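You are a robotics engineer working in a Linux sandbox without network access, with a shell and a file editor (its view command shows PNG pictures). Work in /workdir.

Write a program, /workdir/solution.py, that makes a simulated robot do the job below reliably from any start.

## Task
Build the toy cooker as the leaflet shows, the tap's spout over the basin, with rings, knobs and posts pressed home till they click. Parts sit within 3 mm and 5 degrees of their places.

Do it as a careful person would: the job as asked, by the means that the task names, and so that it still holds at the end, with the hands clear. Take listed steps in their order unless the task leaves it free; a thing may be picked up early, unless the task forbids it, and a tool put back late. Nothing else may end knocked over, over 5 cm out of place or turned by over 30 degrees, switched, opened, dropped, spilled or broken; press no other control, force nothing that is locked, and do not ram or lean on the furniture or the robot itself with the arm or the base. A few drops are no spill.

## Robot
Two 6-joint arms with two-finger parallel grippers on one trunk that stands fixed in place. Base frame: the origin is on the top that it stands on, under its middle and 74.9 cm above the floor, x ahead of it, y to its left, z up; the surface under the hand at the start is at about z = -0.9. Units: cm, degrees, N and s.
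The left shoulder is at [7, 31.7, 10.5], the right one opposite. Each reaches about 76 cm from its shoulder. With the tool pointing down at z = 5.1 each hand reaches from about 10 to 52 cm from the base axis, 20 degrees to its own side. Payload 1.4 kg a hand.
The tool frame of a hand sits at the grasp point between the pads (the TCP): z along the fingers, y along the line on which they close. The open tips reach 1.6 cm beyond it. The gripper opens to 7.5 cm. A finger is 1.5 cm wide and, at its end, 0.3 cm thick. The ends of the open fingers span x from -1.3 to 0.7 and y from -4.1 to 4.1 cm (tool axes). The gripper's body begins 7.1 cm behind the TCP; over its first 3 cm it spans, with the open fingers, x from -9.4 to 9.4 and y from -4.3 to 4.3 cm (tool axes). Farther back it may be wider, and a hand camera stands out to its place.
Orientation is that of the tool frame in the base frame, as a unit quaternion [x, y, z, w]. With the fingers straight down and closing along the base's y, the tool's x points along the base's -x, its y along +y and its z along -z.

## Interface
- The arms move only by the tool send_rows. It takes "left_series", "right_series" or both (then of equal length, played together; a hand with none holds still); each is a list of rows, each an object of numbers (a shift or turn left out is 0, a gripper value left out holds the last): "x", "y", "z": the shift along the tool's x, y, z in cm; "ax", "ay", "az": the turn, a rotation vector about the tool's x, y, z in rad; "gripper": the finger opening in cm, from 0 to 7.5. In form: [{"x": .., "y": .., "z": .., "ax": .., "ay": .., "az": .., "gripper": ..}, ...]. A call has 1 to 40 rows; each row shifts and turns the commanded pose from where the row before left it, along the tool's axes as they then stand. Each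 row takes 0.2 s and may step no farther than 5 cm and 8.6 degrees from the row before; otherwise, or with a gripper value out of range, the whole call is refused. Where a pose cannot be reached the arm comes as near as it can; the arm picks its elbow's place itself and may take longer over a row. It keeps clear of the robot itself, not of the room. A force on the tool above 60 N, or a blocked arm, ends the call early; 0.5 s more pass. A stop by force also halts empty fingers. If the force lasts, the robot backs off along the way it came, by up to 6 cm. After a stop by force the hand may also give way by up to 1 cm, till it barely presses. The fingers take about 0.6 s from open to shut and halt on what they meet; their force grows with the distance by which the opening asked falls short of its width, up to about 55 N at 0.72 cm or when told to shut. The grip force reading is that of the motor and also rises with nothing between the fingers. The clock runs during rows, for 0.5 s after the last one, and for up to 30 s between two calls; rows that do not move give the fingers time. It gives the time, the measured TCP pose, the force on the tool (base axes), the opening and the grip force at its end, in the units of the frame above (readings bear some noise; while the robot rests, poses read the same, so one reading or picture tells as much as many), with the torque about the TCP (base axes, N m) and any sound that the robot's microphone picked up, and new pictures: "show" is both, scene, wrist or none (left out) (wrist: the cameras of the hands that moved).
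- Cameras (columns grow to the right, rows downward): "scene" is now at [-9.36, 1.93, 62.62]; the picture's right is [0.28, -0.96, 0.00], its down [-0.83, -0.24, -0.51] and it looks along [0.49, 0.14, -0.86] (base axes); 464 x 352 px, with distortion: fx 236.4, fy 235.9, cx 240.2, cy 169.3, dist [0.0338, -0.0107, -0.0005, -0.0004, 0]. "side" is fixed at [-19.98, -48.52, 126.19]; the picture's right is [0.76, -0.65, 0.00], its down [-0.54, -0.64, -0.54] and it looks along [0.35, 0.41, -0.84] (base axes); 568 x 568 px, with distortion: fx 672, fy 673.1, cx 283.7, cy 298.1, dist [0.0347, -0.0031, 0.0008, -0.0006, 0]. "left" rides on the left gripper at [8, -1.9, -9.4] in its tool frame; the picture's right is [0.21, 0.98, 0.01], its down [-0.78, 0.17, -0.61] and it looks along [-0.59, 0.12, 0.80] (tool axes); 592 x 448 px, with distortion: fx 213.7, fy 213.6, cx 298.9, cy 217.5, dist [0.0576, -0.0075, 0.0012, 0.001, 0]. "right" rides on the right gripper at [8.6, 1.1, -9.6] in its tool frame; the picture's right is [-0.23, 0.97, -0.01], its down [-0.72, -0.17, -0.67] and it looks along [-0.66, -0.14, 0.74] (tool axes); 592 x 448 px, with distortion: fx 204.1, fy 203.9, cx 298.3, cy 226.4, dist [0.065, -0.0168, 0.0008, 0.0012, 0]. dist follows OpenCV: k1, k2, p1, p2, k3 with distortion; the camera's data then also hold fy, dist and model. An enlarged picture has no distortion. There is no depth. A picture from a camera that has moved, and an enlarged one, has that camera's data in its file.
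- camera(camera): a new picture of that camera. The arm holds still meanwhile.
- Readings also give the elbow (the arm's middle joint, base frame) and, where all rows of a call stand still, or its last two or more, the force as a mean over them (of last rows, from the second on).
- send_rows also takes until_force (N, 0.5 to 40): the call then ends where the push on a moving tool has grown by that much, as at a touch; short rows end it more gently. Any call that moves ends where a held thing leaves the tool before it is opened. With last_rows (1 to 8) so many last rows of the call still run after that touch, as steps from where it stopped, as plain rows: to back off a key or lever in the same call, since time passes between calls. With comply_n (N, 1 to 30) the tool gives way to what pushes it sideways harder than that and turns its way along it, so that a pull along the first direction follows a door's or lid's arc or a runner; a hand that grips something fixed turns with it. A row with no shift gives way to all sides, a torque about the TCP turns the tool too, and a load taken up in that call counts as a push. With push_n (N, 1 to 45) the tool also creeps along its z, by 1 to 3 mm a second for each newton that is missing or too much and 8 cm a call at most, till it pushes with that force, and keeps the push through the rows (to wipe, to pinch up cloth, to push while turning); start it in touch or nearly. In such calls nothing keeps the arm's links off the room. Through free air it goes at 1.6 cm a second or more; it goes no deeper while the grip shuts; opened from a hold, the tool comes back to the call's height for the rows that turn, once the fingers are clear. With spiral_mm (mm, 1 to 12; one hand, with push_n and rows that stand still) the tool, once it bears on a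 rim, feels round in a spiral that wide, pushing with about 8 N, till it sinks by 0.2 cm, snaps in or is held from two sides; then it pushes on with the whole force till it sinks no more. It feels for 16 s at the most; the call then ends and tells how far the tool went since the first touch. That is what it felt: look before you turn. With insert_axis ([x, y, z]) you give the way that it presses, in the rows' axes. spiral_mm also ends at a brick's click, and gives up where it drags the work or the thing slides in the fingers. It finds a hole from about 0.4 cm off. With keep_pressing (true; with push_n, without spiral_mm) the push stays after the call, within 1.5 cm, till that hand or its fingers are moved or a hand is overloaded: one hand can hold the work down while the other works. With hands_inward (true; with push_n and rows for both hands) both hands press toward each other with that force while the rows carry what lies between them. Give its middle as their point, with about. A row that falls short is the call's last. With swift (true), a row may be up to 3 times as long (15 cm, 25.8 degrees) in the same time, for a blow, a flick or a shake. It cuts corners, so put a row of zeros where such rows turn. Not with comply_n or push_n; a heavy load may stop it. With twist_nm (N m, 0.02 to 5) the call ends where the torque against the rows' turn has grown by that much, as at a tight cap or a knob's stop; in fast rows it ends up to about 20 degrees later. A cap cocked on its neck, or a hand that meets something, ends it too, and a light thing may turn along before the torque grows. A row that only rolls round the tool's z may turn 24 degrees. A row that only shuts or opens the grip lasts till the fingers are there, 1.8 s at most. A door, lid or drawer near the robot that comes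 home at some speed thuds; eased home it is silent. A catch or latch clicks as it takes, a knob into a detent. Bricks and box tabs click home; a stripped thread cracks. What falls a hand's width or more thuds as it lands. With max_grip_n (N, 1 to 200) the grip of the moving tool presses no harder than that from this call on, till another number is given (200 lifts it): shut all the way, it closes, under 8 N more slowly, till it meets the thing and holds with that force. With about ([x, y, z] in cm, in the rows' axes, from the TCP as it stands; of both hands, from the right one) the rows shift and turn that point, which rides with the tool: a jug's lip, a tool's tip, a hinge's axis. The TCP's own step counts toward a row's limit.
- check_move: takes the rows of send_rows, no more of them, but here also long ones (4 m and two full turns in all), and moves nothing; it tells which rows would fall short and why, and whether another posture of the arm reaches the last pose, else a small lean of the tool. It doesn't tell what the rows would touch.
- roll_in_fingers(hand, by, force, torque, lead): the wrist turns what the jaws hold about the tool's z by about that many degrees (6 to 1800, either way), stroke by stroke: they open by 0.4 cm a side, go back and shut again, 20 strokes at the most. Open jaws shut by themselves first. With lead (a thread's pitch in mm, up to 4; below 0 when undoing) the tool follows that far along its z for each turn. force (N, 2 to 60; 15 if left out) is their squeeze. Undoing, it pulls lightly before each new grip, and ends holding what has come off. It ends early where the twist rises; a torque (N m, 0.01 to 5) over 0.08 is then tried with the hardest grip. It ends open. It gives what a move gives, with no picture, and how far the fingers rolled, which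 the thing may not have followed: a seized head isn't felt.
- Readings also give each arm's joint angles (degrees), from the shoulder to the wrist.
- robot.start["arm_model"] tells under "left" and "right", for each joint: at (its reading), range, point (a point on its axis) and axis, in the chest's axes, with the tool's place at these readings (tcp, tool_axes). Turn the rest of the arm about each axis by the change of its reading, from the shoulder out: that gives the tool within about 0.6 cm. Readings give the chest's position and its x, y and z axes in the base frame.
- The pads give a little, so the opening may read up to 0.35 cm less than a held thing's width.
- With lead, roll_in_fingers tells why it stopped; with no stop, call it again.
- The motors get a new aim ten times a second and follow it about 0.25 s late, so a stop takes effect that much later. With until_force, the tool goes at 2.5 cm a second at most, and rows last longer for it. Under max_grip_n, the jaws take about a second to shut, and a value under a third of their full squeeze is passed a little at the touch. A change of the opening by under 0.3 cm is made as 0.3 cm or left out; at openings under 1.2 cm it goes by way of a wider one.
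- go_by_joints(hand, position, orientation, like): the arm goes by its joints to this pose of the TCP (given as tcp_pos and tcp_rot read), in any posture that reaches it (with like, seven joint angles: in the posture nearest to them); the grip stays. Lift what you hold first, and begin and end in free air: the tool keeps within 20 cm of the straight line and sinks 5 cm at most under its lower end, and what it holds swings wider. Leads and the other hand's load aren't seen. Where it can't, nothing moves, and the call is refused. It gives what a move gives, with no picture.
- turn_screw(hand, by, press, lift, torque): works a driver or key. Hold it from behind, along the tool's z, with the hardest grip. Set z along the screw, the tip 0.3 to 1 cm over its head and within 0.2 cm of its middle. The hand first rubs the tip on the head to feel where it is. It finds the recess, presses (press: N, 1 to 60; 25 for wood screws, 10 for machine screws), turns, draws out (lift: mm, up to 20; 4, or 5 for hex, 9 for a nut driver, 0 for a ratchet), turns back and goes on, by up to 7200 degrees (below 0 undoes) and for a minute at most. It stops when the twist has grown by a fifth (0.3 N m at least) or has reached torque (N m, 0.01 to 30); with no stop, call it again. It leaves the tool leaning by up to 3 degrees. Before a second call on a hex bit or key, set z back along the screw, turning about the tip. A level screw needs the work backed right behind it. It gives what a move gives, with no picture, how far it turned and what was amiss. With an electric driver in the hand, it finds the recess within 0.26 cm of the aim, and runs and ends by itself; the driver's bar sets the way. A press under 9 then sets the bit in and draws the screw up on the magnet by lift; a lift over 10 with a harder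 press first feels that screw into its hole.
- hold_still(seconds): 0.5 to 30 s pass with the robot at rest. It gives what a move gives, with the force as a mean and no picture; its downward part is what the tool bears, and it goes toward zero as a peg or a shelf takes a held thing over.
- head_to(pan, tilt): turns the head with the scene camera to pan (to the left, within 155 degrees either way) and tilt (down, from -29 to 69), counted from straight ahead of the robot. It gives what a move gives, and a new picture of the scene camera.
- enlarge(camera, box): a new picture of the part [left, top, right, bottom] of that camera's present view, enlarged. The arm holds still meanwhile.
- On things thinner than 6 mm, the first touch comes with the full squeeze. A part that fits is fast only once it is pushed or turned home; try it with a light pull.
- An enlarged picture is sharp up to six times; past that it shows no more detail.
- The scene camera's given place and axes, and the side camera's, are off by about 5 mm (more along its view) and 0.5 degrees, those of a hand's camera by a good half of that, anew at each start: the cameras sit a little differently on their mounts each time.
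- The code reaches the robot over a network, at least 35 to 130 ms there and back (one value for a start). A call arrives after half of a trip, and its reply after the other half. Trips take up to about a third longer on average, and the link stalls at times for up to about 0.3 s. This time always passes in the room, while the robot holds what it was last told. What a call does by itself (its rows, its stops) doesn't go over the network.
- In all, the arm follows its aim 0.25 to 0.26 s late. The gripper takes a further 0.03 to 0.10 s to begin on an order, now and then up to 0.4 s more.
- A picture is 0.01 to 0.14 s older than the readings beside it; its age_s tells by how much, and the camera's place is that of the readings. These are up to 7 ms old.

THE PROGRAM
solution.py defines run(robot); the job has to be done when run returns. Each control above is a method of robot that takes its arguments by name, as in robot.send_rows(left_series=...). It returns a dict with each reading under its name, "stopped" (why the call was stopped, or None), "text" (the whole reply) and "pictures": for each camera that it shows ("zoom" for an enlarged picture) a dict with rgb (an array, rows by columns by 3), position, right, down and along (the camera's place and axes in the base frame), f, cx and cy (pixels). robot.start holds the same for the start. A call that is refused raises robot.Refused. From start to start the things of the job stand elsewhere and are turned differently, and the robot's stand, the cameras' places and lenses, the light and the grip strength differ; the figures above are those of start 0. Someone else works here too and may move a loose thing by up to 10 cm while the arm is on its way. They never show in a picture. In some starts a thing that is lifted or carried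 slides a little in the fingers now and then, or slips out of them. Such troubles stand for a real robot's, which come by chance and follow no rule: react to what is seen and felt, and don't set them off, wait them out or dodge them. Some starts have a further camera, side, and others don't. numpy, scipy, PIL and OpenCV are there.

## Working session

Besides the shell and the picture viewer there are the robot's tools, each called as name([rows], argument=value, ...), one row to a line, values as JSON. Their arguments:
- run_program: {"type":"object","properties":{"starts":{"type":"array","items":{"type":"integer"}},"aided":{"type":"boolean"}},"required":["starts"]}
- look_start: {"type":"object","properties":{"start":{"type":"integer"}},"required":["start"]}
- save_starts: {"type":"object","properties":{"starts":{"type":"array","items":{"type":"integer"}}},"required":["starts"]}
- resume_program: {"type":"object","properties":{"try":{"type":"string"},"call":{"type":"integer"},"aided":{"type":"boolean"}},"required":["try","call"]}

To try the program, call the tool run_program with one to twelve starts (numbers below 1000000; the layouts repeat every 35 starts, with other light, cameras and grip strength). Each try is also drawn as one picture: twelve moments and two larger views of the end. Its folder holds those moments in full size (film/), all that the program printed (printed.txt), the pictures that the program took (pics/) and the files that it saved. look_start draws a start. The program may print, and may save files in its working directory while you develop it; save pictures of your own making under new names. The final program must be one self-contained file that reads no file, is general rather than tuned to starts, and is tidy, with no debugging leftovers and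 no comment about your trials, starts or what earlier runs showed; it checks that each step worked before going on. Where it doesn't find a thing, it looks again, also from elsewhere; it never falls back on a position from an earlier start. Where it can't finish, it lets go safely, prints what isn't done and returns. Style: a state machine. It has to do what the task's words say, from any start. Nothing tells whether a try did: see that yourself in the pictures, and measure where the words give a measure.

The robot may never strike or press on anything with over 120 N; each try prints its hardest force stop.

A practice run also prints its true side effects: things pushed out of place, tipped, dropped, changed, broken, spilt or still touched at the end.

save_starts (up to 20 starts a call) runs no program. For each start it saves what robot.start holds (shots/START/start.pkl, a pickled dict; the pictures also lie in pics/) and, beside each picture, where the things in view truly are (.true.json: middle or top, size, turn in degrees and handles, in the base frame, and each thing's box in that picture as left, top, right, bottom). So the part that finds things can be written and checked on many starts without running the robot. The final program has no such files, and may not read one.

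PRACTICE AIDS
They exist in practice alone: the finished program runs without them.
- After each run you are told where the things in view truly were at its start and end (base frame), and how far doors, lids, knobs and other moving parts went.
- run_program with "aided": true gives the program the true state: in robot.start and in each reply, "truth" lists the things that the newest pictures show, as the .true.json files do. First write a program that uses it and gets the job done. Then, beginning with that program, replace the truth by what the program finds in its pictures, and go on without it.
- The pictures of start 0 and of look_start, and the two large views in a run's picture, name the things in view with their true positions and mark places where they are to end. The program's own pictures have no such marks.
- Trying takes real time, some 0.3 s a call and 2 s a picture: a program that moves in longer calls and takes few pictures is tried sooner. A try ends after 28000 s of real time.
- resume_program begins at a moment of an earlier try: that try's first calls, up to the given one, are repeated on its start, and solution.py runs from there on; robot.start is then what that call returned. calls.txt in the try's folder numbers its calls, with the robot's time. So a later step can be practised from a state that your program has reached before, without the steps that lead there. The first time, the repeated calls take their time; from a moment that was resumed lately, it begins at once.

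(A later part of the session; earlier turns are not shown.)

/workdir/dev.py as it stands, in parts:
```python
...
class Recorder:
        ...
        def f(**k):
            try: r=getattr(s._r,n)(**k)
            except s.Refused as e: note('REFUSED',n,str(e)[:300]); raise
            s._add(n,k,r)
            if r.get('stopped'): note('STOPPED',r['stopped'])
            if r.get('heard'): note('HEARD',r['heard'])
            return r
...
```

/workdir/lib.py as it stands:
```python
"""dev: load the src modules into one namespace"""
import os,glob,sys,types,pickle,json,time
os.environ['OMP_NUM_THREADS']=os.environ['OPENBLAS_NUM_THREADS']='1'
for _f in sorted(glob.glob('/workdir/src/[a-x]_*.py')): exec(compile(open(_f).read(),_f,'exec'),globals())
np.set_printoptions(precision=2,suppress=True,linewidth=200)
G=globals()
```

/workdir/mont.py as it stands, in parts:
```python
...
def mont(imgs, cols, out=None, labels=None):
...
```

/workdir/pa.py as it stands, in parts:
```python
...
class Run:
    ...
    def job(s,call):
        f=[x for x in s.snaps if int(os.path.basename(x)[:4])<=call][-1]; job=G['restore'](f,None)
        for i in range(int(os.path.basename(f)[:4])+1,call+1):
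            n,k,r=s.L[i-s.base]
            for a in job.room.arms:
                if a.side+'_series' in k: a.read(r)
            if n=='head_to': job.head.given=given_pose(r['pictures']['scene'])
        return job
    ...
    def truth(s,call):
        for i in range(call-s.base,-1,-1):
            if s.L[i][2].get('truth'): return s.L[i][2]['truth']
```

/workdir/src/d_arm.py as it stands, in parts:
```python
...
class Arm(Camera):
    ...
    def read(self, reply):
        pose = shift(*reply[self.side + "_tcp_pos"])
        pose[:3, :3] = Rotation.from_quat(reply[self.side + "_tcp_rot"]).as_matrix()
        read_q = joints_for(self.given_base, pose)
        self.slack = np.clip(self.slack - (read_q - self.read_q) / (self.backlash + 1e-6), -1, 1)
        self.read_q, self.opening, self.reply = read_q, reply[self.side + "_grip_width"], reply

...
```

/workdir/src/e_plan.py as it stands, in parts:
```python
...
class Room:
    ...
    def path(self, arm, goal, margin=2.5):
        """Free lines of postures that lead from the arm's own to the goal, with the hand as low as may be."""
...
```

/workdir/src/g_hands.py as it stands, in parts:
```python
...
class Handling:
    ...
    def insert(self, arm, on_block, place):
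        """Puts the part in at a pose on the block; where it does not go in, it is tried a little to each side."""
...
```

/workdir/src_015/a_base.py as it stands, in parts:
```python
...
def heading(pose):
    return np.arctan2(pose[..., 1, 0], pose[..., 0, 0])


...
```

run_program(starts=[35,36,37,41,42,43,61,65], aided=true)

```text
start 35: the program ran to its end; ended at 2615 s after 1553 calls; force stops 0; side effects: none; picture: runs/016_start35/film.png
truly, at the start (base frame, cm): toy cooker block middle [41.7, 24.0, 2.8], turned 86.0 degrees; toy sink basin middle [26.8, -19.2, 0.3], turned 91.0 degrees; toy tap middle [21.4, 40.4, -0.1], turned 13.0 degrees; tiled back board middle [42.4, 52.7, 4.7], turned 103.0 degrees; red toy plank middle [50.1, -8.7, -0.1], turned 90.0 degrees; toy hob ring middle [26.7, -9.4, -0.2], turned -127.0 degrees; toy hob ring middle [27.1, -1.8, -0.2], turned 95.0 degrees; red toy knob middle [23.4, 28.2, 0.1], turned -2.0 degrees; red toy knob middle [27.0, 8.3, 0.1], turned 84.0 degrees; blue toy knob middle [12.9, -22.3, 0.1], turned -171.0 degrees; grooved post middle [36.2, 59.6, 6.5], turned 103.0 degrees; grooved post middle [40.0, 43.7, 6.5], turned 103.0 degrees; parts rest middle [40.1, 52.1, 0.2], turned -77.0 degrees; pencil case middle [68.6, -28.1, 2.2], turned -87.0 degrees
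truly, at the end (base frame, cm): toy cooker block middle [41.2, 19.0, 2.8], turned 41.0 degrees; toy sink basin middle [46.6, 23.0, 4.9], turned 147.0 degrees; toy tap middle [44.6, 25.3, 6.9], turned 41.0 degrees; tiled back board middle [33.0, 30.5, 8.7], turned 64.0 degrees; red toy plank middle [50.1, -8.7, -0.1], turned 90.0 degrees; toy hob ring middle [39.5, 18.0, 6.1], turned -56.0 degrees; toy hob ring middle [34.6, 13.7, 6.1], turned 121.0 degrees; red toy knob middle [43.5, 13.4, 6.3], turned -36.0 degrees; red toy knob middle [38.6, 9.1, 6.3], turned 110.0 degrees; blue toy knob middle [50.0, 19.1, 6.3], turned -55.0 degrees; grooved post middle [32.1, 40.5, 7.0], turned 59.0 degrees; grooved post middle [28.3, 16.6, 10.1], turned 41.0 degrees
take: the fingers did not get hold of the tap
place: the block is not where it was
choose: the post is not to be found
choose: the post is not to be found
choose: the post is not to be found
choose: the post is not to be found
choose: the post is not to be found
choose: the post is not to be found
choose: the post is not to be found
choose: the post is not to be found
Not put in: post, board, plank

start 36: the program ran to its end; ended at 2293 s after 1257 calls; force stops 0; side effects: none; picture: runs/016_start36/film.png
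truly, at the start (base frame, cm): toy cooker block middle [33.9, 31.9, 3.7], turned -81.0 degrees; toy sink basin middle [24.0, 1.6, 0.9], turned -149.0 degrees; toy tap middle [56.9, 11.5, 0.4], turned 65.0 degrees; tiled back board middle [67.5, 39.2, 5.7], turned 3.0 degrees; red toy plank middle [25.3, -10.6, 0.4], turned 35.0 degrees; toy hob ring middle [5.7, 15.0, 0.3], turned 80.0 degrees; toy hob ring middle [39.8, 8.3, 0.3], turned -36.0 degrees; red toy knob middle [11.1, 19.5, 0.6], turned -32.0 degrees; red toy knob middle [15.5, 15.0, 0.6], turned 177.0 degrees; blue toy knob middle [12.3, 7.6, 0.6], turned -139.0 degrees; grooved post middle [76.4, 44.7, 7.8], turned 3.0 degrees; grooved post middle [58.2, 43.7, 7.8], turned 180.0 degrees; leaflet middle [49.5, -16.2, 12.3], turned -157.0 degrees; pencil case middle [15.3, -41.7, 2.7], turned -160.0 degrees; parts rest middle [67.4, 41.8, 0.7], turned -177.0 degrees
truly, at the end (base frame, cm): toy cooker block middle [41.5, 28.6, 3.7], turned -21.0 degrees; toy sink basin middle [48.3, 25.4, 6.0], turned -95.0 degrees; toy tap middle [49.4, 28.6, 8.2], turned -21.0 degrees; tiled back board middle [67.5, 39.2, 5.7], turned 3.0 degrees; red toy plank middle [25.3, -10.6, 0.4], turned 35.0 degrees; toy hob ring middle [39.6, 29.7, 7.3], turned 120.0 degrees; toy hob ring middle [32.7, 32.2, 7.3], turned 3.0 degrees; red toy knob middle [37.2, 23.4, 7.6], turned -22.0 degrees; red toy knob middle [30.4, 25.9, 7.6], turned -174.0 degrees; blue toy knob middle [46.2, 20.0, 7.6], turned -145.0 degrees; grooved post middle [55.9, 31.1, 11.8], turned -21.0 degrees; grooved post middle [32.2, 40.0, 11.8], turned 159.0 degrees
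take: the fingers do not get down to the ring
take: the fingers do not get down to the ring
take: the fingers do not get down to the ring
place: the red knob does not go in
take: the board is not where it was
choose: the board is out of reach
choose: the board is not to be found
choose: the board is not to be found
choose: the board is not to be found
choose: the board is not to be found
choose: the board is not to be found
choose: the board is not to be found
Not put in: board, plank

start 37: the program ran to its end; ended at 413 s after 234 calls; force stops 0; side effects: none; picture: runs/016_start37/film.png
truly, at the start (base frame, cm): toy cooker block middle [42.2, 6.3, 3.5], turned -76.0 degrees; toy sink basin middle [40.1, -36.0, 1.1], turned 39.0 degrees; toy tap middle [15.0, 36.1, 0.7], turned 103.0 degrees; tiled back board middle [30.0, 33.6, 5.3], turned 74.0 degrees; red toy plank middle [49.8, -22.1, 0.7], turned -86.0 degrees; toy hob ring middle [41.5, -22.6, 0.6], turned 105.0 degrees; toy hob ring middle [24.2, -17.2, 0.6], turned -149.0 degrees; red toy knob middle [12.0, 1.6, 0.9], turned 132.0 degrees; red toy knob middle [30.4, -8.9, 0.9], turned 39.0 degrees; blue toy knob middle [33.8, -26.1, 0.9], turned 50.0 degrees; grooved post middle [28.2, 42.4, 7.1], turned 74.0 degrees; grooved post middle [23.7, 27.2, 7.1], turned 74.0 degrees; parts rest middle [27.9, 34.2, 0.9], turned -106.0 degrees; leaflet middle [62.5, 16.6, 13.7], turned -76.0 degrees; ball of twine middle [56.8, 66.2, 3.4], turned -40.0 degrees; pencil case middle [80.9, -40.8, 3.1], turned -71.0 degrees
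truly, at the end (base frame, cm): toy cooker block middle [34.2, 6.3, 3.5], turned -33.0 degrees; toy sink basin middle [39.5, 2.3, 5.5], turned 95.0 degrees; toy tap middle [15.0, 36.1, 0.7], turned 103.0 degrees; tiled back board middle [30.0, 33.6, 5.3], turned 74.0 degrees; red toy plank middle [49.8, -22.1, 0.7], turned -86.0 degrees; toy hob ring middle [41.5, -22.6, 0.6], turned 105.0 degrees; toy hob ring middle [24.2, -17.2, 0.6], turned -149.0 degrees; red toy knob middle [12.0, 1.6, 0.9], turned 132.0 degrees; red toy knob middle [30.4, -8.9, 0.9], turned 39.0 degrees; blue toy knob middle [33.8, -26.1, 0.9], turned 50.0 degrees; grooved post middle [28.2, 42.4, 7.1], turned 74.0 degrees; grooved post middle [23.7, 27.2, 7.1], turned 74.0 degrees
choose: the tap is out of reach
choose: the tap is out of reach
choose: the tap is out of reach
choose: the tap is out of reach
choose: the tap is out of reach
choose: the tap is out of reach
choose: the tap is out of reach
choose: the tap is out of reach
Not put in: tap, ring, ring, red knob, red knob, blue knob, post, post, board, plank

start 41: the program ran to its end; ended at 1256 s after 808 calls; force stops 0; side effects: none; picture: runs/016_start41/film.png
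truly, at the start (base frame, cm): toy cooker block middle [27.4, -5.1, 3.3], turned -102.0 degrees; toy sink basin middle [31.5, -30.6, 0.6], turned -109.0 degrees; toy tap middle [38.2, 13.2, 0.2], turned -35.0 degrees; tiled back board middle [44.6, 28.2, 5.3], turned 62.0 degrees; red toy plank middle [43.6, -26.4, 0.1], turned -104.0 degrees; toy hob ring middle [17.2, -35.0, 0.1], turned -42.0 degrees; toy hob ring middle [15.2, -46.3, 0.1], turned 125.0 degrees; red toy knob middle [-3.4, -18.9, 0.3], turned -82.0 degrees; red toy knob middle [42.7, 6.4, 0.3], turned -148.0 degrees; blue toy knob middle [9.8, -9.9, 0.3], turned -4.0 degrees; grooved post middle [44.1, 38.4, 7.3], turned 62.0 degrees; grooved post middle [35.8, 22.9, 7.3], turned 62.0 degrees; parts rest middle [42.0, 29.6, 0.4], turned -118.0 degrees; leaflet middle [61.6, -16.6, 11.7], turned -96.0 degrees; ball of twine middle [70.5, 40.7, 2.8], turned -92.0 degrees; pencil case middle [50.0, -66.3, 2.4], turned -133.0 degrees
truly, at the end (base frame, cm): toy cooker block middle [27.4, -5.1, 3.3], turned -102.0 degrees; toy sink basin middle [25.2, -12.0, 6.5], turned -66.0 degrees; toy tap middle [32.3, -10.8, 6.9], turned 21.0 degrees; tiled back board middle [34.4, -6.5, 12.9], turned 78.0 degrees; red toy plank middle [43.6, -26.4, 0.1], turned -104.0 degrees; toy hob ring middle [28.1, -3.1, 6.8], turned 111.0 degrees; toy hob ring middle [29.5, 3.8, 6.8], turned -52.0 degrees; red toy knob middle [21.7, -1.8, 7.1], turned 166.0 degrees; red toy knob middle [23.1, 5.1, 7.1], turned -144.0 degrees; blue toy knob middle [19.8, -10.9, 7.1], turned 43.0 degrees; grooved post middle [36.8, 5.4, 11.2], turned -101.0 degrees; grooved post middle [31.9, -18.5, 11.2], turned 78.0 degrees
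take: no free way for the right arm
take: no free way for the right arm
take: no free way for the right arm
press: stopped in row 8 (right hand): the held thing left the tool; the commanded pose is now the measured 
choose: the board is not to be found
choose: the board is not to be found
choose: the board is not to be found
choose: the board is not to be found
choose: the board is not to be found
choose: the board is not to be found
choose: the board is not to be found
Not put in: board, plank

start 42: the program ran to its end; ended at 1810 s after 1107 calls; force stops 0; side effects: none; picture: runs/016_start42/film.png
truly, at the start (base frame, cm): toy cooker block middle [35.9, 22.0, 3.8], turned -101.0 degrees; toy sink basin middle [52.2, 23.1, 1.3], turned 49.0 degrees; toy tap middle [24.0, 44.2, 0.8], turned 82.0 degrees; tiled back board middle [49.2, 48.0, 5.7], turned -111.0 degrees; red toy plank middle [37.3, -8.8, 0.8], turned -2.0 degrees; toy hob ring middle [9.4, -14.3, 0.7], turned -133.0 degrees; toy hob ring middle [28.9, -28.0, 0.7], turned -94.0 degrees; red toy knob middle [24.0, 4.7, 1.0], turned -64.0 degrees; red toy knob middle [20.8, -3.0, 1.0], turned -64.0 degrees; blue toy knob middle [17.1, 14.0, 1.0], turned 153.0 degrees; grooved post middle [48.0, 57.4, 7.6], turned -111.0 degrees; grooved post middle [42.0, 41.9, 7.6], turned -111.0 degrees; pencil case middle [58.0, -40.2, 2.8], turned -115.0 degrees; parts rest middle [47.0, 48.9, 1.1], turned -111.0 degrees
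truly, at the end (base frame, cm): toy cooker block middle [35.8, 22.4, 3.8], turned -174.0 degrees; toy sink basin middle [28.9, 22.2, 5.9], turned 40.0 degrees; toy tap middle [29.2, 19.1, 7.9], turned -173.0 degrees; tiled back board middle [48.6, 48.4, 5.7], turned -109.0 degrees; red toy plank middle [37.3, -8.8, 0.8], turned -2.0 degrees; toy hob ring middle [44.4, 22.9, 7.1], turned -51.0 degrees; toy hob ring middle [37.8, 22.3, 7.1], turned -28.0 degrees; red toy knob middle [37.2, 28.4, 7.4], turned 16.0 degrees; red toy knob middle [43.8, 29.1, 7.4], turned 31.0 degrees; blue toy knob middle [28.4, 27.5, 7.4], turned -65.0 degrees; grooved post middle [48.0, 16.8, 11.2], turned -174.0 degrees; grooved post middle [25.0, 14.5, 11.2], turned -175.0 degrees
take: the fingers do not get down to the tap
take: the fingers did not get hold of the tap
take: the fingers did not get hold of the tap
take: the board is not where it was
take: the board is not where it was
take: the board is not where it was
choose: the board is out of reach
choose: the board is not to be found
choose: the board is not to be found
choose: the board is not to be found
choose: the board is out of reach
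Not put in: board, plank

start 43: the program ran to its end; ended at 1110 s after 755 calls; force stops 0; side effects: none; picture: runs/016_start43/film.png
truly, at the start (base frame, cm): toy cooker block middle [28.2, 15.3, 3.4], turned 89.0 degrees; toy sink basin middle [30.9, -31.1, 0.8], turned -21.0 degrees; toy tap middle [40.2, 44.0, 0.8], turned 72.0 degrees; tiled back board middle [29.2, 44.5, 5.4], turned 54.0 degrees; red toy plank middle [52.6, -27.8, 0.3], turned -73.0 degrees; toy hob ring middle [34.8, -4.1, 0.3], turned -134.0 degrees; toy hob ring middle [46.0, -3.8, 0.3], turned -152.0 degrees; red toy knob middle [27.1, -4.2, 0.5], turned 125.0 degrees; red toy knob middle [46.9, 6.4, 0.5], turned -12.0 degrees; blue toy knob middle [18.1, -17.8, 0.5], turned -58.0 degrees; grooved post middle [29.9, 54.9, 7.4], turned 54.0 degrees; grooved post middle [20.4, 40.2, 7.4], turned 54.0 degrees; parts rest middle [27.2, 45.9, 0.6], turned -126.0 degrees; pencil case middle [69.1, -43.3, 2.5], turned -138.0 degrees
truly, at the end (base frame, cm): toy cooker block middle [28.2, 15.3, 3.4], turned 89.0 degrees; toy sink basin middle [29.0, 22.3, 5.6], turned 74.0 degrees; toy tap middle [25.8, 22.4, 7.7], turned 88.0 degrees; tiled back board middle [21.2, 15.5, 11.4], turned -91.0 degrees; red toy plank middle [21.2, 15.4, 17.6], turned 88.0 degrees; toy hob ring middle [27.9, 13.2, 6.9], turned -105.0 degrees; toy hob ring middle [27.7, 6.3, 6.9], turned -109.0 degrees; red toy knob middle [34.1, 6.2, 7.1], turned 139.0 degrees; red toy knob middle [34.3, 13.1, 7.1], turned -15.0 degrees; blue toy knob middle [34.5, 22.2, 7.1], turned -1.0 degrees; grooved post middle [20.9, 3.5, 11.1], turned -91.0 degrees; grooved post middle [21.5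, 27.4, 11.1], turned 88.0 degrees
calibrate: the left hand's camera cannot be brought to see the block
calibrate: the left hand's camera cannot be brought to see the block
take: the ring is not where it was
The cooker is built.

start 61: the program ran to its end; ended at 955 s after 480 calls; force stops 0; side effects: none; picture: runs/016_start61/film.png
truly, at the start (base frame, cm): toy cooker block middle [21.0, -11.8, 3.6], turned -78.0 degrees; toy sink basin middle [47.8, -44.3, 1.1], turned 89.0 degrees; toy tap middle [17.0, 14.2, 0.6], turned 162.0 degrees; tiled back board middle [38.9, 12.5, 5.5], turned 99.0 degrees; red toy plank middle [58.2, -36.3, 0.6], turned -90.0 degrees; toy hob ring middle [20.3, -43.9, 0.5], turned -68.0 degrees; toy hob ring middle [33.0, -57.5, 0.5], turned -133.0 degrees; red toy knob middle [17.9, -33.7, 0.8], turned -36.0 degrees; red toy knob middle [40.5, -41.2, 0.8], turned 172.0 degrees; blue toy knob middle [39.8, -26.7, 0.8], turned 11.0 degrees; grooved post middle [33.1, 20.2, 7.5], turned 99.0 degrees; grooved post middle [35.7, 3.5, 7.5], turned 99.0 degrees; parts rest middle [36.6, 12.2, 0.9], turned -81.0 degrees; leaflet middle [58.5, 8.5, 12.2], turned -88.0 degrees; ball of twine middle [62.4, 50.6, 3.2], turned -71.0 degrees
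truly, at the end (base frame, cm): toy cooker block middle [21.0, -11.8, 3.6], turned -78.0 degrees; toy sink basin middle [21.8, -18.7, 5.7], turned 144.0 degrees; toy tap middle [26.0, -15.9, 7.1], turned 11.0 degrees; tiled back board middle [38.9, 12.5, 5.5], turned 99.0 degrees; red toy plank middle [58.2, -36.3, 0.6], turned -90.0 degrees; toy hob ring middle [20.3, -43.9, 0.5], turned -68.0 degrees; toy hob ring middle [33.0, -57.5, 0.5], turned -133.0 degrees; red toy knob middle [17.9, -33.7, 0.8], turned -36.0 degrees; red toy knob middle [40.5, -41.2, 0.8], turned 172.0 degrees; blue toy knob middle [39.8, -26.7, 0.8], turned 11.0 degrees; grooved post middle [33.1, 20.2, 7.5], turned 99.0 degrees; grooved post middle [35.7, 3.5, 7.5], turned 99.0 degrees
calibrate: the right hand's camera cannot be brought to see the block
calibrate: the right hand's camera cannot be brought to see the block
calibrate: the right hand's camera cannot be brought to see the block
take: the tap is not where it was
take: the tap is not where it was
take: the tap is not where it was
take: the tap is not where it was
take: the tap is not where it was
take: the tap is not where it was
take: the tap is not where it was
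take: the tap is not where it was
Not put in: tap, ring, ring, red knob, red knob, blue knob, post, post, board, plank

start 65: the program ran to its end; ended at 896 s after 489 calls; force stops 0; side effects: none; picture: runs/016_start65/film.png
truly, at the start (base frame, cm): toy cooker block middle [40.9, 23.6, 3.3], turned -124.0 degrees; toy sink basin middle [11.8, -11.0, 0.5], turned 84.0 degrees; toy tap middle [36.8, 65.9, 1.6], turned 103.0 degrees; tiled back board middle [50.8, 55.0, 5.4], turned 100.0 degrees; red toy plank middle [41.1, -17.5, 0.0], turned -117.0 degrees; toy hob ring middle [25.7, -11.8, -0.1], turned -73.0 degrees; toy hob ring middle [14.0, -0.1, -0.1], turned 155.0 degrees; red toy knob middle [31.0, 6.0, 0.2], turned -133.0 degrees; red toy knob middle [23.3, -3.7, 0.2], turned 120.0 degrees; blue toy knob middle [10.0, 12.5, 0.2], turned -158.0 degrees; grooved post middle [44.4, 63.1, 7.5], turned 100.0 degrees; grooved post middle [47.4, 45.1, 7.5], turned 103.0 degrees; pencil case middle [58.6, -40.5, 2.1], turned -98.0 degrees; parts rest middle [48.2, 54.5, 0.3], turned -80.0 degrees; leaflet middle [69.1, 27.2, 12.3], turned -104.0 degrees
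truly, at the end (base frame, cm): toy cooker block middle [36.6, 24.6, 3.3], turned -167.0 degrees; toy sink basin middle [29.1, 23.5, 5.6], turned 157.0 degrees; toy tap middle [36.8, 65.9, 1.6], turned 103.0 degrees; tiled back board middle [50.8, 55.0, 5.4], turned 100.0 degrees; red toy plank middle [41.1, -17.5, 0.0], turned -117.0 degrees; toy hob ring middle [25.7, -11.8, -0.1], turned -73.0 degrees; toy hob ring middle [14.0, -0.1, -0.1], turned 155.0 degrees; red toy knob middle [30.3, 0.3, 0.2], turned -133.0 degrees; red toy knob middle [23.3, -3.7, 0.2], turned 120.0 degrees; blue toy knob middle [10.0, 12.5, 0.2], turned -158.0 degrees; grooved post middle [44.4, 63.1, 7.5], turned 100.0 degrees; grooved post middle [47.4, 45.1, 7.5], turned 103.0 degrees
take: the tap is not where it was
take: the tap is not where it was
take: the tap is not where it was
take: the tap is not where it was
take: the tap is not where it was
take: the tap is not where it was
choose: the tap is out of reach
choose: the tap is out of reach
Not put in: tap, ring, ring, red knob, red knob, blue knob, post, post, board, plank
```

```bash
cd /workdir; awk 'NR%12==1' /tmp/mem.txt | head -20; pkill -f mem.txt; pkill -f 'seq 1 400'; ./nt 016_start35 | head -70
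```

```text
09:06:03 337 17 13 4 1.09
09:09:03 1569 213 212 210 3.21
09:12:04 1535 269 204 193 4.85
09:15:05 1592 285 204 202 2.21
09:18:05 1458 296 218 213 1.40
09:21:06 1498 297 226 214 1.23
09:24:06 1212 299 215 211 0.54
09:27:06 1199 301 216 201 0.40
09:30:07 951 209 205 203 0.10
09:33:07 815 211 210 182 0.52
09:36:07 839 222 220 209 0.16
09:39:08 830 213 210 200 0.37
09:42:08 683 228 214 17 0.38
09:45:08 666 224 212 17 0.15
09:48:09 729 219 213 17 0.13
09:51:09 563 233 17 15 0.24
09:54:09 550 228 17 15 0.17
09:57:10 544 236 17 15 0.17
10:00:10 520 231 17 15 0.21
10:03:11 358 17 15 14 0.04
[14 3] FOUND rest [40.82 51.35] 0.79 
[65 23] chi [0. 0. 0. 0. 0. 1. 1. 1. 2. 1. 0. 2. 1. 1. 0. 0. 1. 0. 0. 0. 1. 0. 1. 0.] L 25.923615081783016 -0.6785477543087222
[71 25] FOUND plank [50.23 -8.61] 0.64 
[73 26] FOUND rest [40.12 52.24] 0.79 
[74 26] FOUND basin [26.94 -19.1 ] 0.82 
[75 27] FOUND ring [26.82 -9.31] 0.77 
[76 27] FOUND ring [27.23 -1.7 ] 0.75 
[77 28] FOUND red knob [23.46 28.31] 0.57 
[78 29] FOUND red knob [27.07 8.39] 0.56 
[79 29] FOUND blue knob [13.01 -22.24] 0.46 
[125 53] FOUND tap [70.67 71.64] 0.49 [0. 0.79 0.62]
[127 104] STAND [0. -4.] -45 0.3961721312416111 6 []
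[141 105] haul [-0.07 0.4 0.35 -0.75 -0.23 -2.76] 1.7 4.13 [-4.5 0.2 -8.1]
[142 105] haul [-0.79 0.47 0.22 -1.38 -1.78 -2.2 ] 2.7 4.13 [0.5 1.3 -8.5]
[143 105] haul [-0.82 0.52 0.03 -1.19 -1.84 -0.81] 4.4 4.1 [0.1 0.7 -8.8]
[144 105] haul [-0.45 0.36 -0.07 -0.68 -1.28 0.2 ] 5.5 4.08 [1.7 0.9 -7.6]
[145 105] haul [-0.02 0.05 -0.01 -0.11 -0.1 0.08] 5.9 4.05 [1.5 1.6 -7.2]
[146 105] haul [-0.06 -0.2 -0.01 0.16 0.06 0.03] 6.0 4.02 [0.7 2. -8. ]
[147 105] haul [0.09 -0.2 -0.13 0.24 0.1 -0.66] 6.0 4.02 [3.3 0.2 -8. ]
[148 105] haul [0.08 -0.31 -0.11 0.65 0.28 -0. ] 6.0 4.02 [0.3 0.6 -6.1]
[149 105] haul [0.08 -0.23 -0.18 0.22 0.12 -0.27] 5.6 4.02 [3.1 0.1 -5.2]
[150 105] haul [0.08 -0.25 -0.15 0.36 0.25 0.06] 5.6 4.02 [-1.4 0. -5.1]
[151 105] haul [0.05 -0.21 -0.14 0.37 0.25 0.17] 5.4 4.02 [-3. -0.4 -5.2]
[152 105] haul [0.01 -0.19 -0.14 0.32 0.15 0.19] 5.0 4.02 [0.9 -1.7 -4.2]
[153 105] haul [-0.03 -0.17 -0.14 0.28 0.05 0.23] 4.7 4.02 [5.6 -1.8 -0.6]
[156 105] drag [-0.35 0.23 0.26] [-0.38 0.19 -0.41 0.24 0.06 0.23] 4.02 [2.8 -0.4 1.8]
[166 106] confirm tap 0.21
[224 134] FOUND tap [21.31 40.41] 0.44 [-1. 0. -0.05]
[226 137] CHOSE basin 2.2 left 3 home tilt 24
[270 140] SEATED basin 0.05 -0.01 0.2 False
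[278 144] CHOSE tap 10.8 left 55 table tilt 93
[287 145] TROUBLE the fingers did not get hold of the tap
[301 149] CHOSE tap 12.2 left 46 table tilt 93
[329 150] CHOSE tap 4.0 left 53 home tilt 45
[372 155] SEATED tap 0.17 -0.20 2.1 False
[378 156] CHOSE ring 2.1 left 0 home tilt 0
[421 159] SEATED ring 0.01 0.02 0.2 True
[427 159] CHOSE ring 2.2 left 1 home tilt 8
[470 162] SEATED ring 0.01 0.02 0.0 True
[476 163] CHOSE red knob 2.0 left 0 home tilt 0
[521 166] SEATED red knob 0.01 0.02 0.5 True
[526 166] CHOSE red knob 2.1 left 1 home tilt 8
[575 169] SEATED red knob 0.01 0.01 0.8 True
[579 169] CHOSE blue knob 6.6 left 6 home tilt 46
[645 174] SEATED blue knob 0.08 0.12 1.9 True
[648 174] CHOSE post 1.1 left 46 home tilt 20
[672 178] TROUBLE the block is not where it was
[680 178] confirm rest 0.01
[684 179] FOUND block [41.19 19.09] 0.74 [-0. 0. 1.]
[806 212] SEATED post 0.08 0.05 0.3 True
[904 243] TROUBLE the post is not to be found
[997 272] TROUBLE the post is not to be found
[1093 301] TROUBLE the post is not to be found
[1184 327] TROUBLE the post is not to be found
[1280 356] TROUBLE the post is not to be found
[1366 387] TROUBLE the post is not to be found
[1457 417] TROUBLE the post is not to be found
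[1553 447] TROUBLE the post is not to be found
```

```bash
cd /workdir && ./nt 016_start35 648 690; ls runs/016_start35/ov | awk -F_ '$1>=648 && $1<=690' | tr '\n' ' '; ls runs/016_start35/film
```

```text
[648 174] CHOSE post 1.1 left 46 home tilt 20
[652 175] locate post q 0.80 c 1.00 [0.01 0.13 -0.03 -0.14 0.19 4.1 ]
[657 176] locate post q 0.77 c 0.99 [0.11 0.06 0. -0.44 0.77 3.3 ]
[661 176] at grasp [0.02 -0.03 0.09 -0.01 0.08 -0.05]
[662 176] width 2.24 2.30 [-0.01 -0.04 -0.06 0.01 0.08 0.06]
[668 177] measure q 0.62 0.69 n 437 341 blk [-0.18 -1.06 -0.04 -0.03 -0.05 -0.78] part [-0.04 0.07 0.07 -0.25 -0.88 0.22]
[672 177] measure q 0.42 0.65 n 429 333 blk [-0.09 -0.02 -0.09 -0.01 0.08 -0.04] part [-0.02 0.02 -0.01 0.06 -0.05 0.08]
[672 178] measure q 0.42 0.65 n 429 335 blk [-0.09 -0.02 -0.09 -0.02 0.08 -0.04] part [-0.03 0.03 -0.01 0.04 -0.07 0.09]
[672 178] TROUBLE the block is not where it was
[680 178] confirm rest 0.01
[684 179] look block [43.72 20.39] 0.74
[684 179] FOUND block [41.19 19.09] 0.74 [-0. 0. 1.]
[686 180] look rest [46.35 92.37] 0.10
[687 181] look rest [44.84 87.84] 0.11
[688 181] look rest [41.82 90.86] 0.04
[689 182] look rest [50.89 90.86] 0.18
651_locate_0.jpg 651_locate_1.jpg 656_locate_0.jpg 656_locate_1.jpg 666_measure1_0.jpg 666_measure1_1.jpg 666_measure1_2.jpg 670_measure1_0.jpg 670_measure1_1.jpg 670_measure1_2.jpg 670_measure4_0.jpg 670_measure4_1.jpg 670_measure4_2.jpg 00_0s.png
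01_554s.png
02_1133s.png
03_1485s.png
04_1655s.png
05_1833s.png
06_1987s.png
07_2148s.png
08_2280s.png
09_2434s.png
10_2440s.png
11_2615s.png
```

```bash
cd /workdir && cat mont.py; d=runs/016_start35; python3 mont.py v/a.png 3 0.5 $d/ov/656_locate_1.jpg $d/ov/666_measure1_0.jpg $d/ov/670_measure1_0.jpg $d/ov/666_measure1_2.jpg $d/ov/670_measure1_2.jpg $d/film/11_2615s.png
```

```text
import sys, cv2, numpy as np
def mont(imgs, cols, out=None, labels=None):
    h=max(i.shape[0] for i in imgs); w=max(i.shape[1] for i in imgs)
    rows=(len(imgs)+cols-1)//cols
    M=np.zeros((rows*h,cols*w,3),np.uint8)
    for k,i in enumerate(imgs):
        i=i.copy()
        if i.ndim==2: i=cv2.cvtColor(i,cv2.COLOR_GRAY2BGR)
        if labels: cv2.putText(i,str(labels[k]),(4,16),cv2.FONT_HERSHEY_SIMPLEX,0.55,(0,255,255),2)
        M[(k//cols)*h:(k//cols)*h+i.shape[0],(k%cols)*w:(k%cols)*w+i.shape[1]]=i
    if out: cv2.imwrite(out,M)
    return M
if __name__=='__main__':
    out=sys.argv[1]; cols=int(sys.argv[2]); sc=float(sys.argv[3])
    fs=sys.argv[4:]
    imgs=[cv2.resize(cv2.imread(f),None,fx=sc,fy=sc,interpolation=cv2.INTER_AREA if sc<1 else cv2.INTER_CUBIC) for f in fs]
    mont(imgs,cols,out,[f.replace('pics/','').replace('.png','')[-22:] for f in fs])
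```

View /workdir/v/a.png

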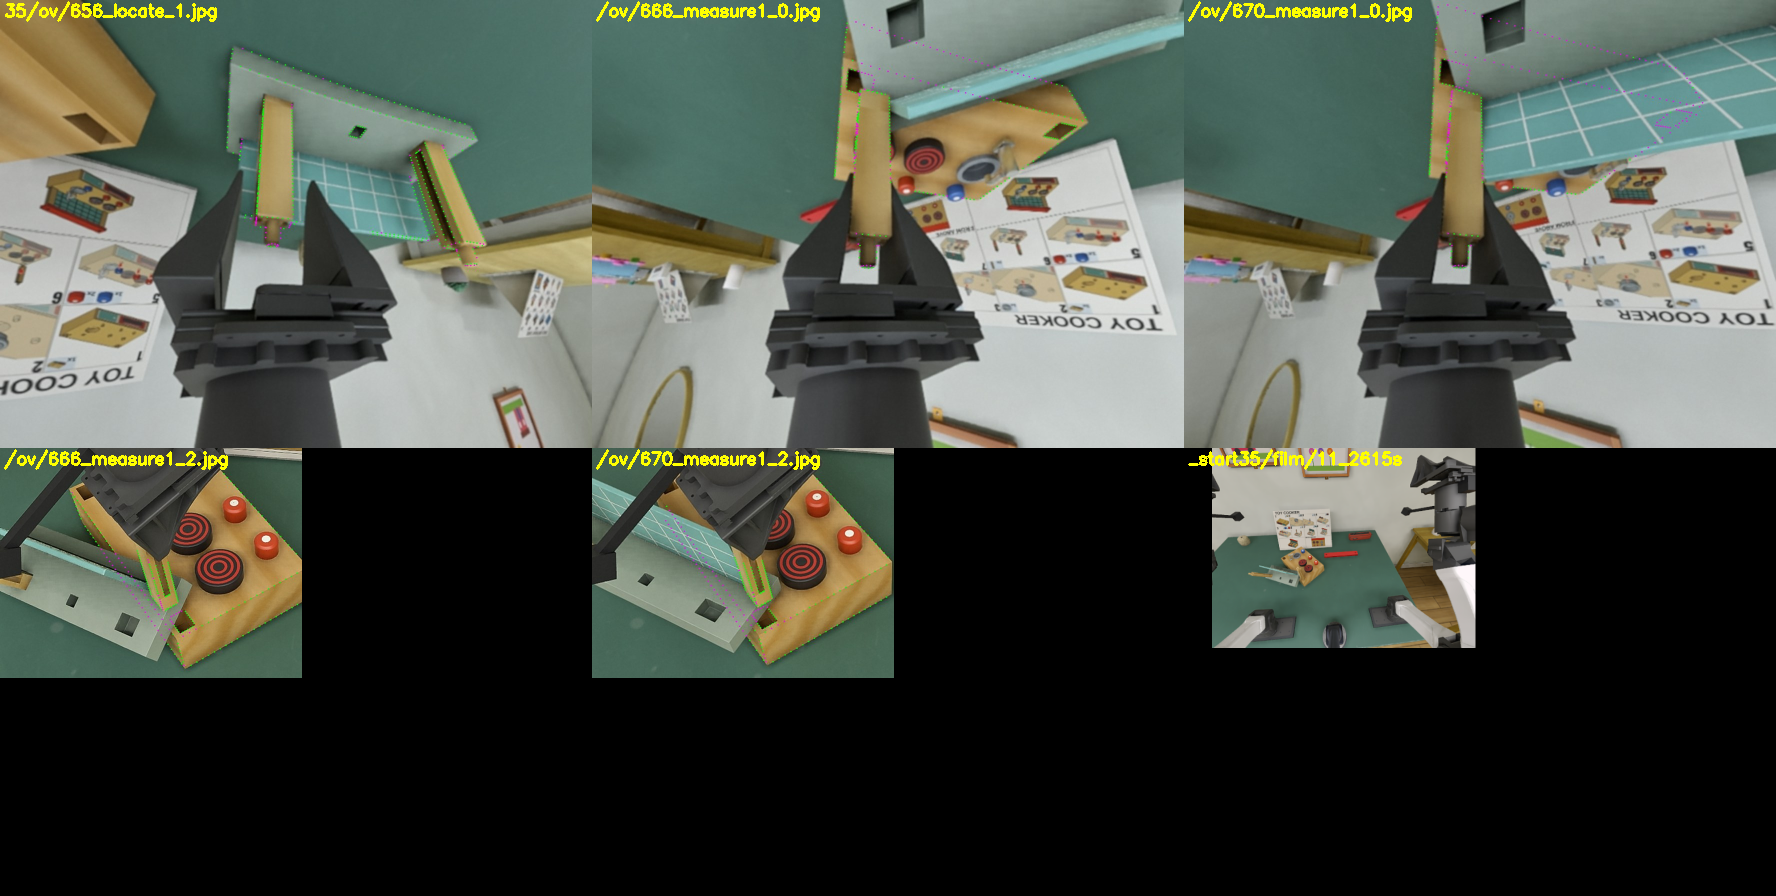

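```bash
cd /workdir && cat rp.py | head -40; ./py <<'E'
from fd import *
R=Run('016_start35')
for c in range(660,667):
    n,k,r=R.L[c]
    if 'left_tcp_pos' in r: print(c,n,len(k.get('left_series',[])),r['time'],r['left_tcp_pos'],r['left_contact_force'],r['left_moment'],r['left_grip_width'],r.get('heard'))
for c in (657,666,668,672):
    print(c,[(t['name'][:9],t['centre'],t['yaw'],t['size']) for t in R.truth(c) if 'post' in t['name'] or 'rest' in t['name']])
j=R.job(661); 
for t in j.room.things:
    if t.kind.name in('rest','post','board'): print(t.kind.name,t.middle,np.degrees(heading(t.pose)))
E
```

```text
"""dev: replay a run's log through the current code. rp.py rundir [extra files]"""
from lib import *
def readlog(d):
    L=[]
    with open(d+'/log.pkl','rb') as f:
        while True:
            try: L.append(pickle.load(f))
            except EOFError: break
    by={}
    for f in sorted(glob.glob(d+'/pics/*.png'),key=lambda f:int(os.path.basename(f).split('_')[0])): by.setdefault(f.split('_')[-1][:-4],[]).append(f)
    for n,k,r in L:
        for c,p in r.get('pictures',{}).items():
            if by.get(c): p['file']=by[c].pop(0)
    return L
def withrgb(r):
    r=dict(r); r['pictures']={c:dict(p,rgb=cv2.imread(p['file'])[:,:,::-1].copy()) for c,p in r.get('pictures',{}).items()}; return r
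class End(BaseException): pass
class Replay:
    class Refused(Exception): pass
    def __init__(s,d,upto=10**9): s.L=readlog(os.path.abspath(d))[:upto+1]; s.i=0; s.start=withrgb(s.L[0][2])
    def __getattr__(s,n):
        def f(**k):
            s.i+=1
            if s.i>=len(s.L) or s.L[s.i][0]!=n: raise End('%d %s vs %s'%(s.i,n,s.L[s.i][0] if s.i<len(s.L) else None))
            return withrgb(s.L[s.i][2])
        return f
def load(*extra):
    for f in sorted(glob.glob('/workdir/src/[y-z]_*.py'))+['/workdir/dev.py']+['/workdir/'+e for e in extra]: exec(compile(open(f).read(),f,'exec'),G)
    os.makedirs('/workdir/tmp',exist_ok=True); os.chdir('/workdir/tmp'); os.system('rm -rf notes.txt log.pkl ov')
if __name__=='__main__':
    R=Replay(sys.argv[1]); load(*sys.argv[2:])
    try: G['run'](R)
    except End as e: print('END',e)
    print(open('notes.txt').read()[-3000:])
660 send_rows 2 1105.3 [40.12, 44.2, 8.81] [-0.4, -0.2, -1.2] [0.04, -0.03, -0.03] 4.67 None
661 send_rows 2 1106.4 [40.17, 44.12, 8.88] [0.1, 0.4, -0.3] [0.0, 0.01, 0.04] 4.67 None
662 send_rows 2 1107.6 [40.16, 44.1, 9.03] [0.6, 0.5, -0.7] [-0.04, 0.1, -0.09] 2.24 None
663 send_rows 8 1109.9 [40.19, 44.07, 10.5] [-0.7, -0.3, -4.0] [0.04, -0.1, -0.11] 2.24 None
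664 send_rows 4 1111.3 [39.87, 43.83, 12.43] [-1.7, -1.3, -4.4] [-0.07, -0.05, -0.1] 2.24 None
665 send_rows 19 1116.0 [28.61, 17.49, 17.86] [-1.5, 1.5, -1.1] [0.05, -0.02, 0.09] 2.24 None
657 [('grooved p', [36.2, 59.6, 6.5], 103.0, [2.3, 1.7, 13.7]), ('grooved p', [40.0, 43.7, 6.5], 103.0, [2.3, 1.7, 13.7]), ('parts res', [40.1, 52.1, 0.2], -77.0, [24.0, 8.6, 2.1])]
666 [('grooved p', [31.7, 39.2, 7.0], 60.0, [2.3, 1.7, 13.7]), ('grooved p', [28.5, 17.9, 15.4], 43.0, [2.3, 1.7, 13.7]), ('parts res', [32.5, 28.1, 4.3], -116.0, [24.0, 8.6, 2.1])]
668 [('grooved p', [31.7, 39.2, 7.0], 60.0, [2.3, 1.7, 13.7]), ('grooved p', [28.5, 17.9, 15.4], 43.0, [2.3, 1.7, 13.7]), ('parts res', [32.5, 28.1, 4.3], -116.0, [24.0, 8.6, 2.1])]
672 [('grooved p', [33.0, 37.8, 12.3], 66.0, [2.3, 1.7, 13.7]), ('grooved p', [29.0, 17.0, 14.4], 42.0, [2.3, 1.7, 13.7]), ('parts res', [32.5, 28.2, 6.2], -113.0, [24.0, 8.6, 2.1])]
rest [40.12 52.24  0.34] -76.78757462992971
board [42.33 52.74  4.85] -76.67467686043406
post [36.15 59.67  6.73] -76.19584773152704
post [39.91 43.77  6.72] -76.29454210376129
```

```bash
cd /workdir && ./py <<'E'
from fd import *
import re
for s in (35,36,41,42,43):
    R=Run('016_start%d'%s); N=open(R.d+'/notes.txt').read().split('\n'); what=None
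    for l in N:
        if 'CHOSE' in l: what=l.split('CHOSE')[1]
        if ' width ' in l and what and ('post' in what or 'board' in what):
            c=int(l[1:].split()[0]); side='left' if 'left' in what else 'right'; z=[R.L[c+i][2][side+'_tcp_pos'][2] for i in range(3)]
            print(s,c,what,'dz',np.diff(z),'F',*[R.L[c+i][2][side+'_contact_force'] for i in range(3)],'M',R.L[c][2][side+'_moment'])
R=Run('016_start43'); c=max(i for i,l in enumerate(R.L) if l[0]=='enlarge' and l[1]['camera']=='left' and i<690)
print([l for l in open(R.d+'/notes.txt') if 'locate board' in l or 'locate post' in l])
E
```

```text
35 662  post 1.1 left 46 home tilt 20 dz [1.47 1.93] F [0.6, 0.5, -0.7] [-0.7, -0.3, -4.0] [-1.7, -1.3, -4.4] M [-0.04, 0.1, -0.09]
36 850  post 2.3 left 13 home tilt 40 dz [2.11 2.25] F [-1.2, 0.2, 0.0] [-2.0, -0.5, -2.1] [-9.4, -3.1, -5.4] M [-0.01, -0.03, -0.02]
36 901  post 8.6 left 24 home tilt 74 dz [1.62 1.81] F [-1.2, -0.2, -0.2] [-3.5, -0.1, -0.5] [-1.0, -0.7, -0.7] M [0.04, 0.01, -0.03]
41 633  post 1.2 left 10 home tilt 30 dz [2.12 1.87] F [-0.8, -0.1, 0.9] [4.0, -0.1, 0.9] [-0.6, -0.3, -2.1] M [-0.04, -0.05, 0.0]
41 691  post 2.4 right 16 home tilt 48 dz [1.78 2.14] F [0.5, 1.3, 0.8] [-1.1, -2.2, -1.2] [-1.2, -2.6, -1.2] M [-0.07, 0.02, -0.03]
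41 745  board 3.3 right 142 home tilt 55 dz [1.42 1.67] F [-1.9, -2.5, -0.7] [-1.3, -3.3, -0.8] [-1.6, -3.2, -2.9] M [0.1, -0.12, 0.09]
42 713  post 1.9 left 10 home tilt 30 dz [2.09 2.21] F [-2.0, -0.2, -0.7] [-2.3, -1.8, -1.1] [-3.7, -1.6, -2.6] M [0.02, -0.01, -0.02]
42 771  post 1.3 left 46 home tilt 20 dz [1.87 2.19] F [0.8, 0.3, 0.1] [0.1, 0.2, -1.5] [-1.0, 0.0, -1.3] M [0.03, -0.05, -0.01]
43 558  post 0.2 left 4 home tilt 10 dz [2.02 2.04] F [-1.0, -2.0, 0.4] [-0.8, -0.8, -1.8] [-2.8, -4.5, -3.5] M [-0.01, -0.02, 0.0]
43 612  post 1.6 left 46 home tilt 20 dz [2.03 1.99] F [0.1, 0.3, 1.0] [-0.4, -1.4, -0.4] [0.2, -1.5, -0.7] M [-0.03, 0.02, -0.03]
43 663  board 2.6 left 261 home tilt 34 dz [1.81 1.99] F [-1.1, -0.4, -0.1] [0.6, 0.2, -0.7] [-3.3, -1.0, -3.1] M [0.05, -0.04, -0.02]
['[548 77] locate post q 0.78 c 1.00 [-0.07 -0.18  0.06 -0.55  0.23 -0.07]\n', '[553 78] locate post q 0.78 c 1.00 [-0.03  0.05  0.05  0.65 -0.21 -0.04]\n', '[605 81] locate post q 0.64 c 1.00 [ 0.09  0.04 -0.07 -0.12 -0.49  1.4 ]\n', '[610 82] locate post q 0.80 c 1.00 [ 0.08 -0.01  0.03  0.2   0.79  2.67]\n', '[653 85] locate board q 0.65 c 0.18 [-0.12 -0.05 -0.02  0.23  0.32  0.32]\n', '[658 85] locate board q 0.60 c 0.13 [ 0.05  0.06 -0.03  0.05  0.06  0.02]\n']
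```

```bash
cd /workdir && d=runs/016_start43; ls $d/ov | grep '^65[0-9]'; ls runs/016_start36/ov | tail -8;  ls runs/016_start42/ov | tail -12; ./nt 016_start36 940 1000 | grep -v look; ./nt 016_start42 810 1000 | grep -v '  *look'
```

```text
652_locate_0.jpg
652_locate_1.jpg
657_locate_0.jpg
657_locate_1.jpg
910_measure1_0.jpg
910_measure1_1.jpg
910_measure1_2.jpg
933_measure1_0.jpg
933_measure1_1.jpg
933_measure1_2.jpg
942_locate_0.jpg
942_locate_1.jpg
811_locate_0.jpg
811_locate_1.jpg
816_locate_0.jpg
816_locate_1.jpg
833_locate_0.jpg
833_locate_1.jpg
838_locate_0.jpg
838_locate_1.jpg
855_locate_0.jpg
855_locate_1.jpg
860_locate_0.jpg
860_locate_1.jpg
[943 164] locate board q 0.43 c 0.78 [0.23 0.56 0.09 5.76 0.31 0.34]
[943 164] locate board q 0.26 c 0.81 [0.08 0.62 0.69 6.96 0.35 0.06]
[943 164] TROUBLE the board is not where it was
[812 132] locate board q 0.59 c 0.10 [-0.55 0.53 0.16 -1.15 -3.09 2.07]
[817 133] locate board q 0.34 c 0.00 [1.43 -0.59 0.11 0.81 2.37 0. ]
[817 133] locate board q 0.45 c 0.03 [2.57 0.6 0.08 -0.23 -0.61 -2.33]
[817 133] TROUBLE the board is not where it was
[830 134] FOUND rest [47.43 49.17] 0.81 [0. 0. 1.]
[830 134] CHOSE board 1.5 left 117 home tilt 34
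[834 135] locate board q 0.62 c 0.12 [-0. -0.13 0.12 0.17 0.49 0.13]
[839 135] locate board q 0.53 c 0.05 [0.04 0.2 -0. -0.21 -0.62 -0.09]
[839 136] locate board q 0.44 c 0.00 [2.01 1.66 -0.08 -0.27 -0.87 2.42]
[839 136] TROUBLE the board is not where it was
[852 137] FOUND rest [47.41 49.2 ] 0.70 [0. 0. 1.]
[852 137] CHOSE board 1.6 left 126 home tilt 41
[856 137] locate board q 0.59 c 0.07 [-0.25 0.42 -0. -1.79 -5.37 0.36]
[861 138] locate board q 0.30 c 0.04 [0.21 -0.4 -0.43 1.21 3.54 -0.54]
[861 138] locate board q 0.25 c 0.44 [-2.47 3.46 -0.93 -0.07 -0.24 2.91]
[861 138] TROUBLE the board is not where it was
[878 140] FOUND rest [50.95 50.06] 0.38 [0. 0. 1.]
[878 140] TROUBLE the board is out of reach
[880 140] confirm rest 0.03
[945 148] TROUBLE the board is not to be found
```

```bash
cd /workdir && cat > mm <<'E'
#!/usr/bin/env python3
"""mm cols width files...: montage into v/a.png, each fitted into width x 0.76 width"""
import sys,cv2; sys.path.insert(0,'/workdir')
from mont import mont
c,w=int(sys.argv[1]),int(sys.argv[2]); fs=sys.argv[3:]; I=[cv2.imread(f) for f in fs]
I=[cv2.resize(i,None,fx=k,fy=k,interpolation=cv2.INTER_AREA if k<1 else cv2.INTER_CUBIC) for i in I for k in [min(w/i.shape[1],.76*w/i.shape[0])]]
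mont(I,c,'/workdir/v/a.png',[f.replace('pics/','').replace('ov/','')[:-4][-20:] for f in fs])
E
chmod +x mm; ./mm 3 520 runs/016_start36/ov/942_locate_[01].jpg runs/016_start43/ov/657_locate_1.jpg runs/016_start42/ov/811_locate_1.jpg runs/016_start42/ov/816_locate_[01].jpg
```

```text
(no output)
```

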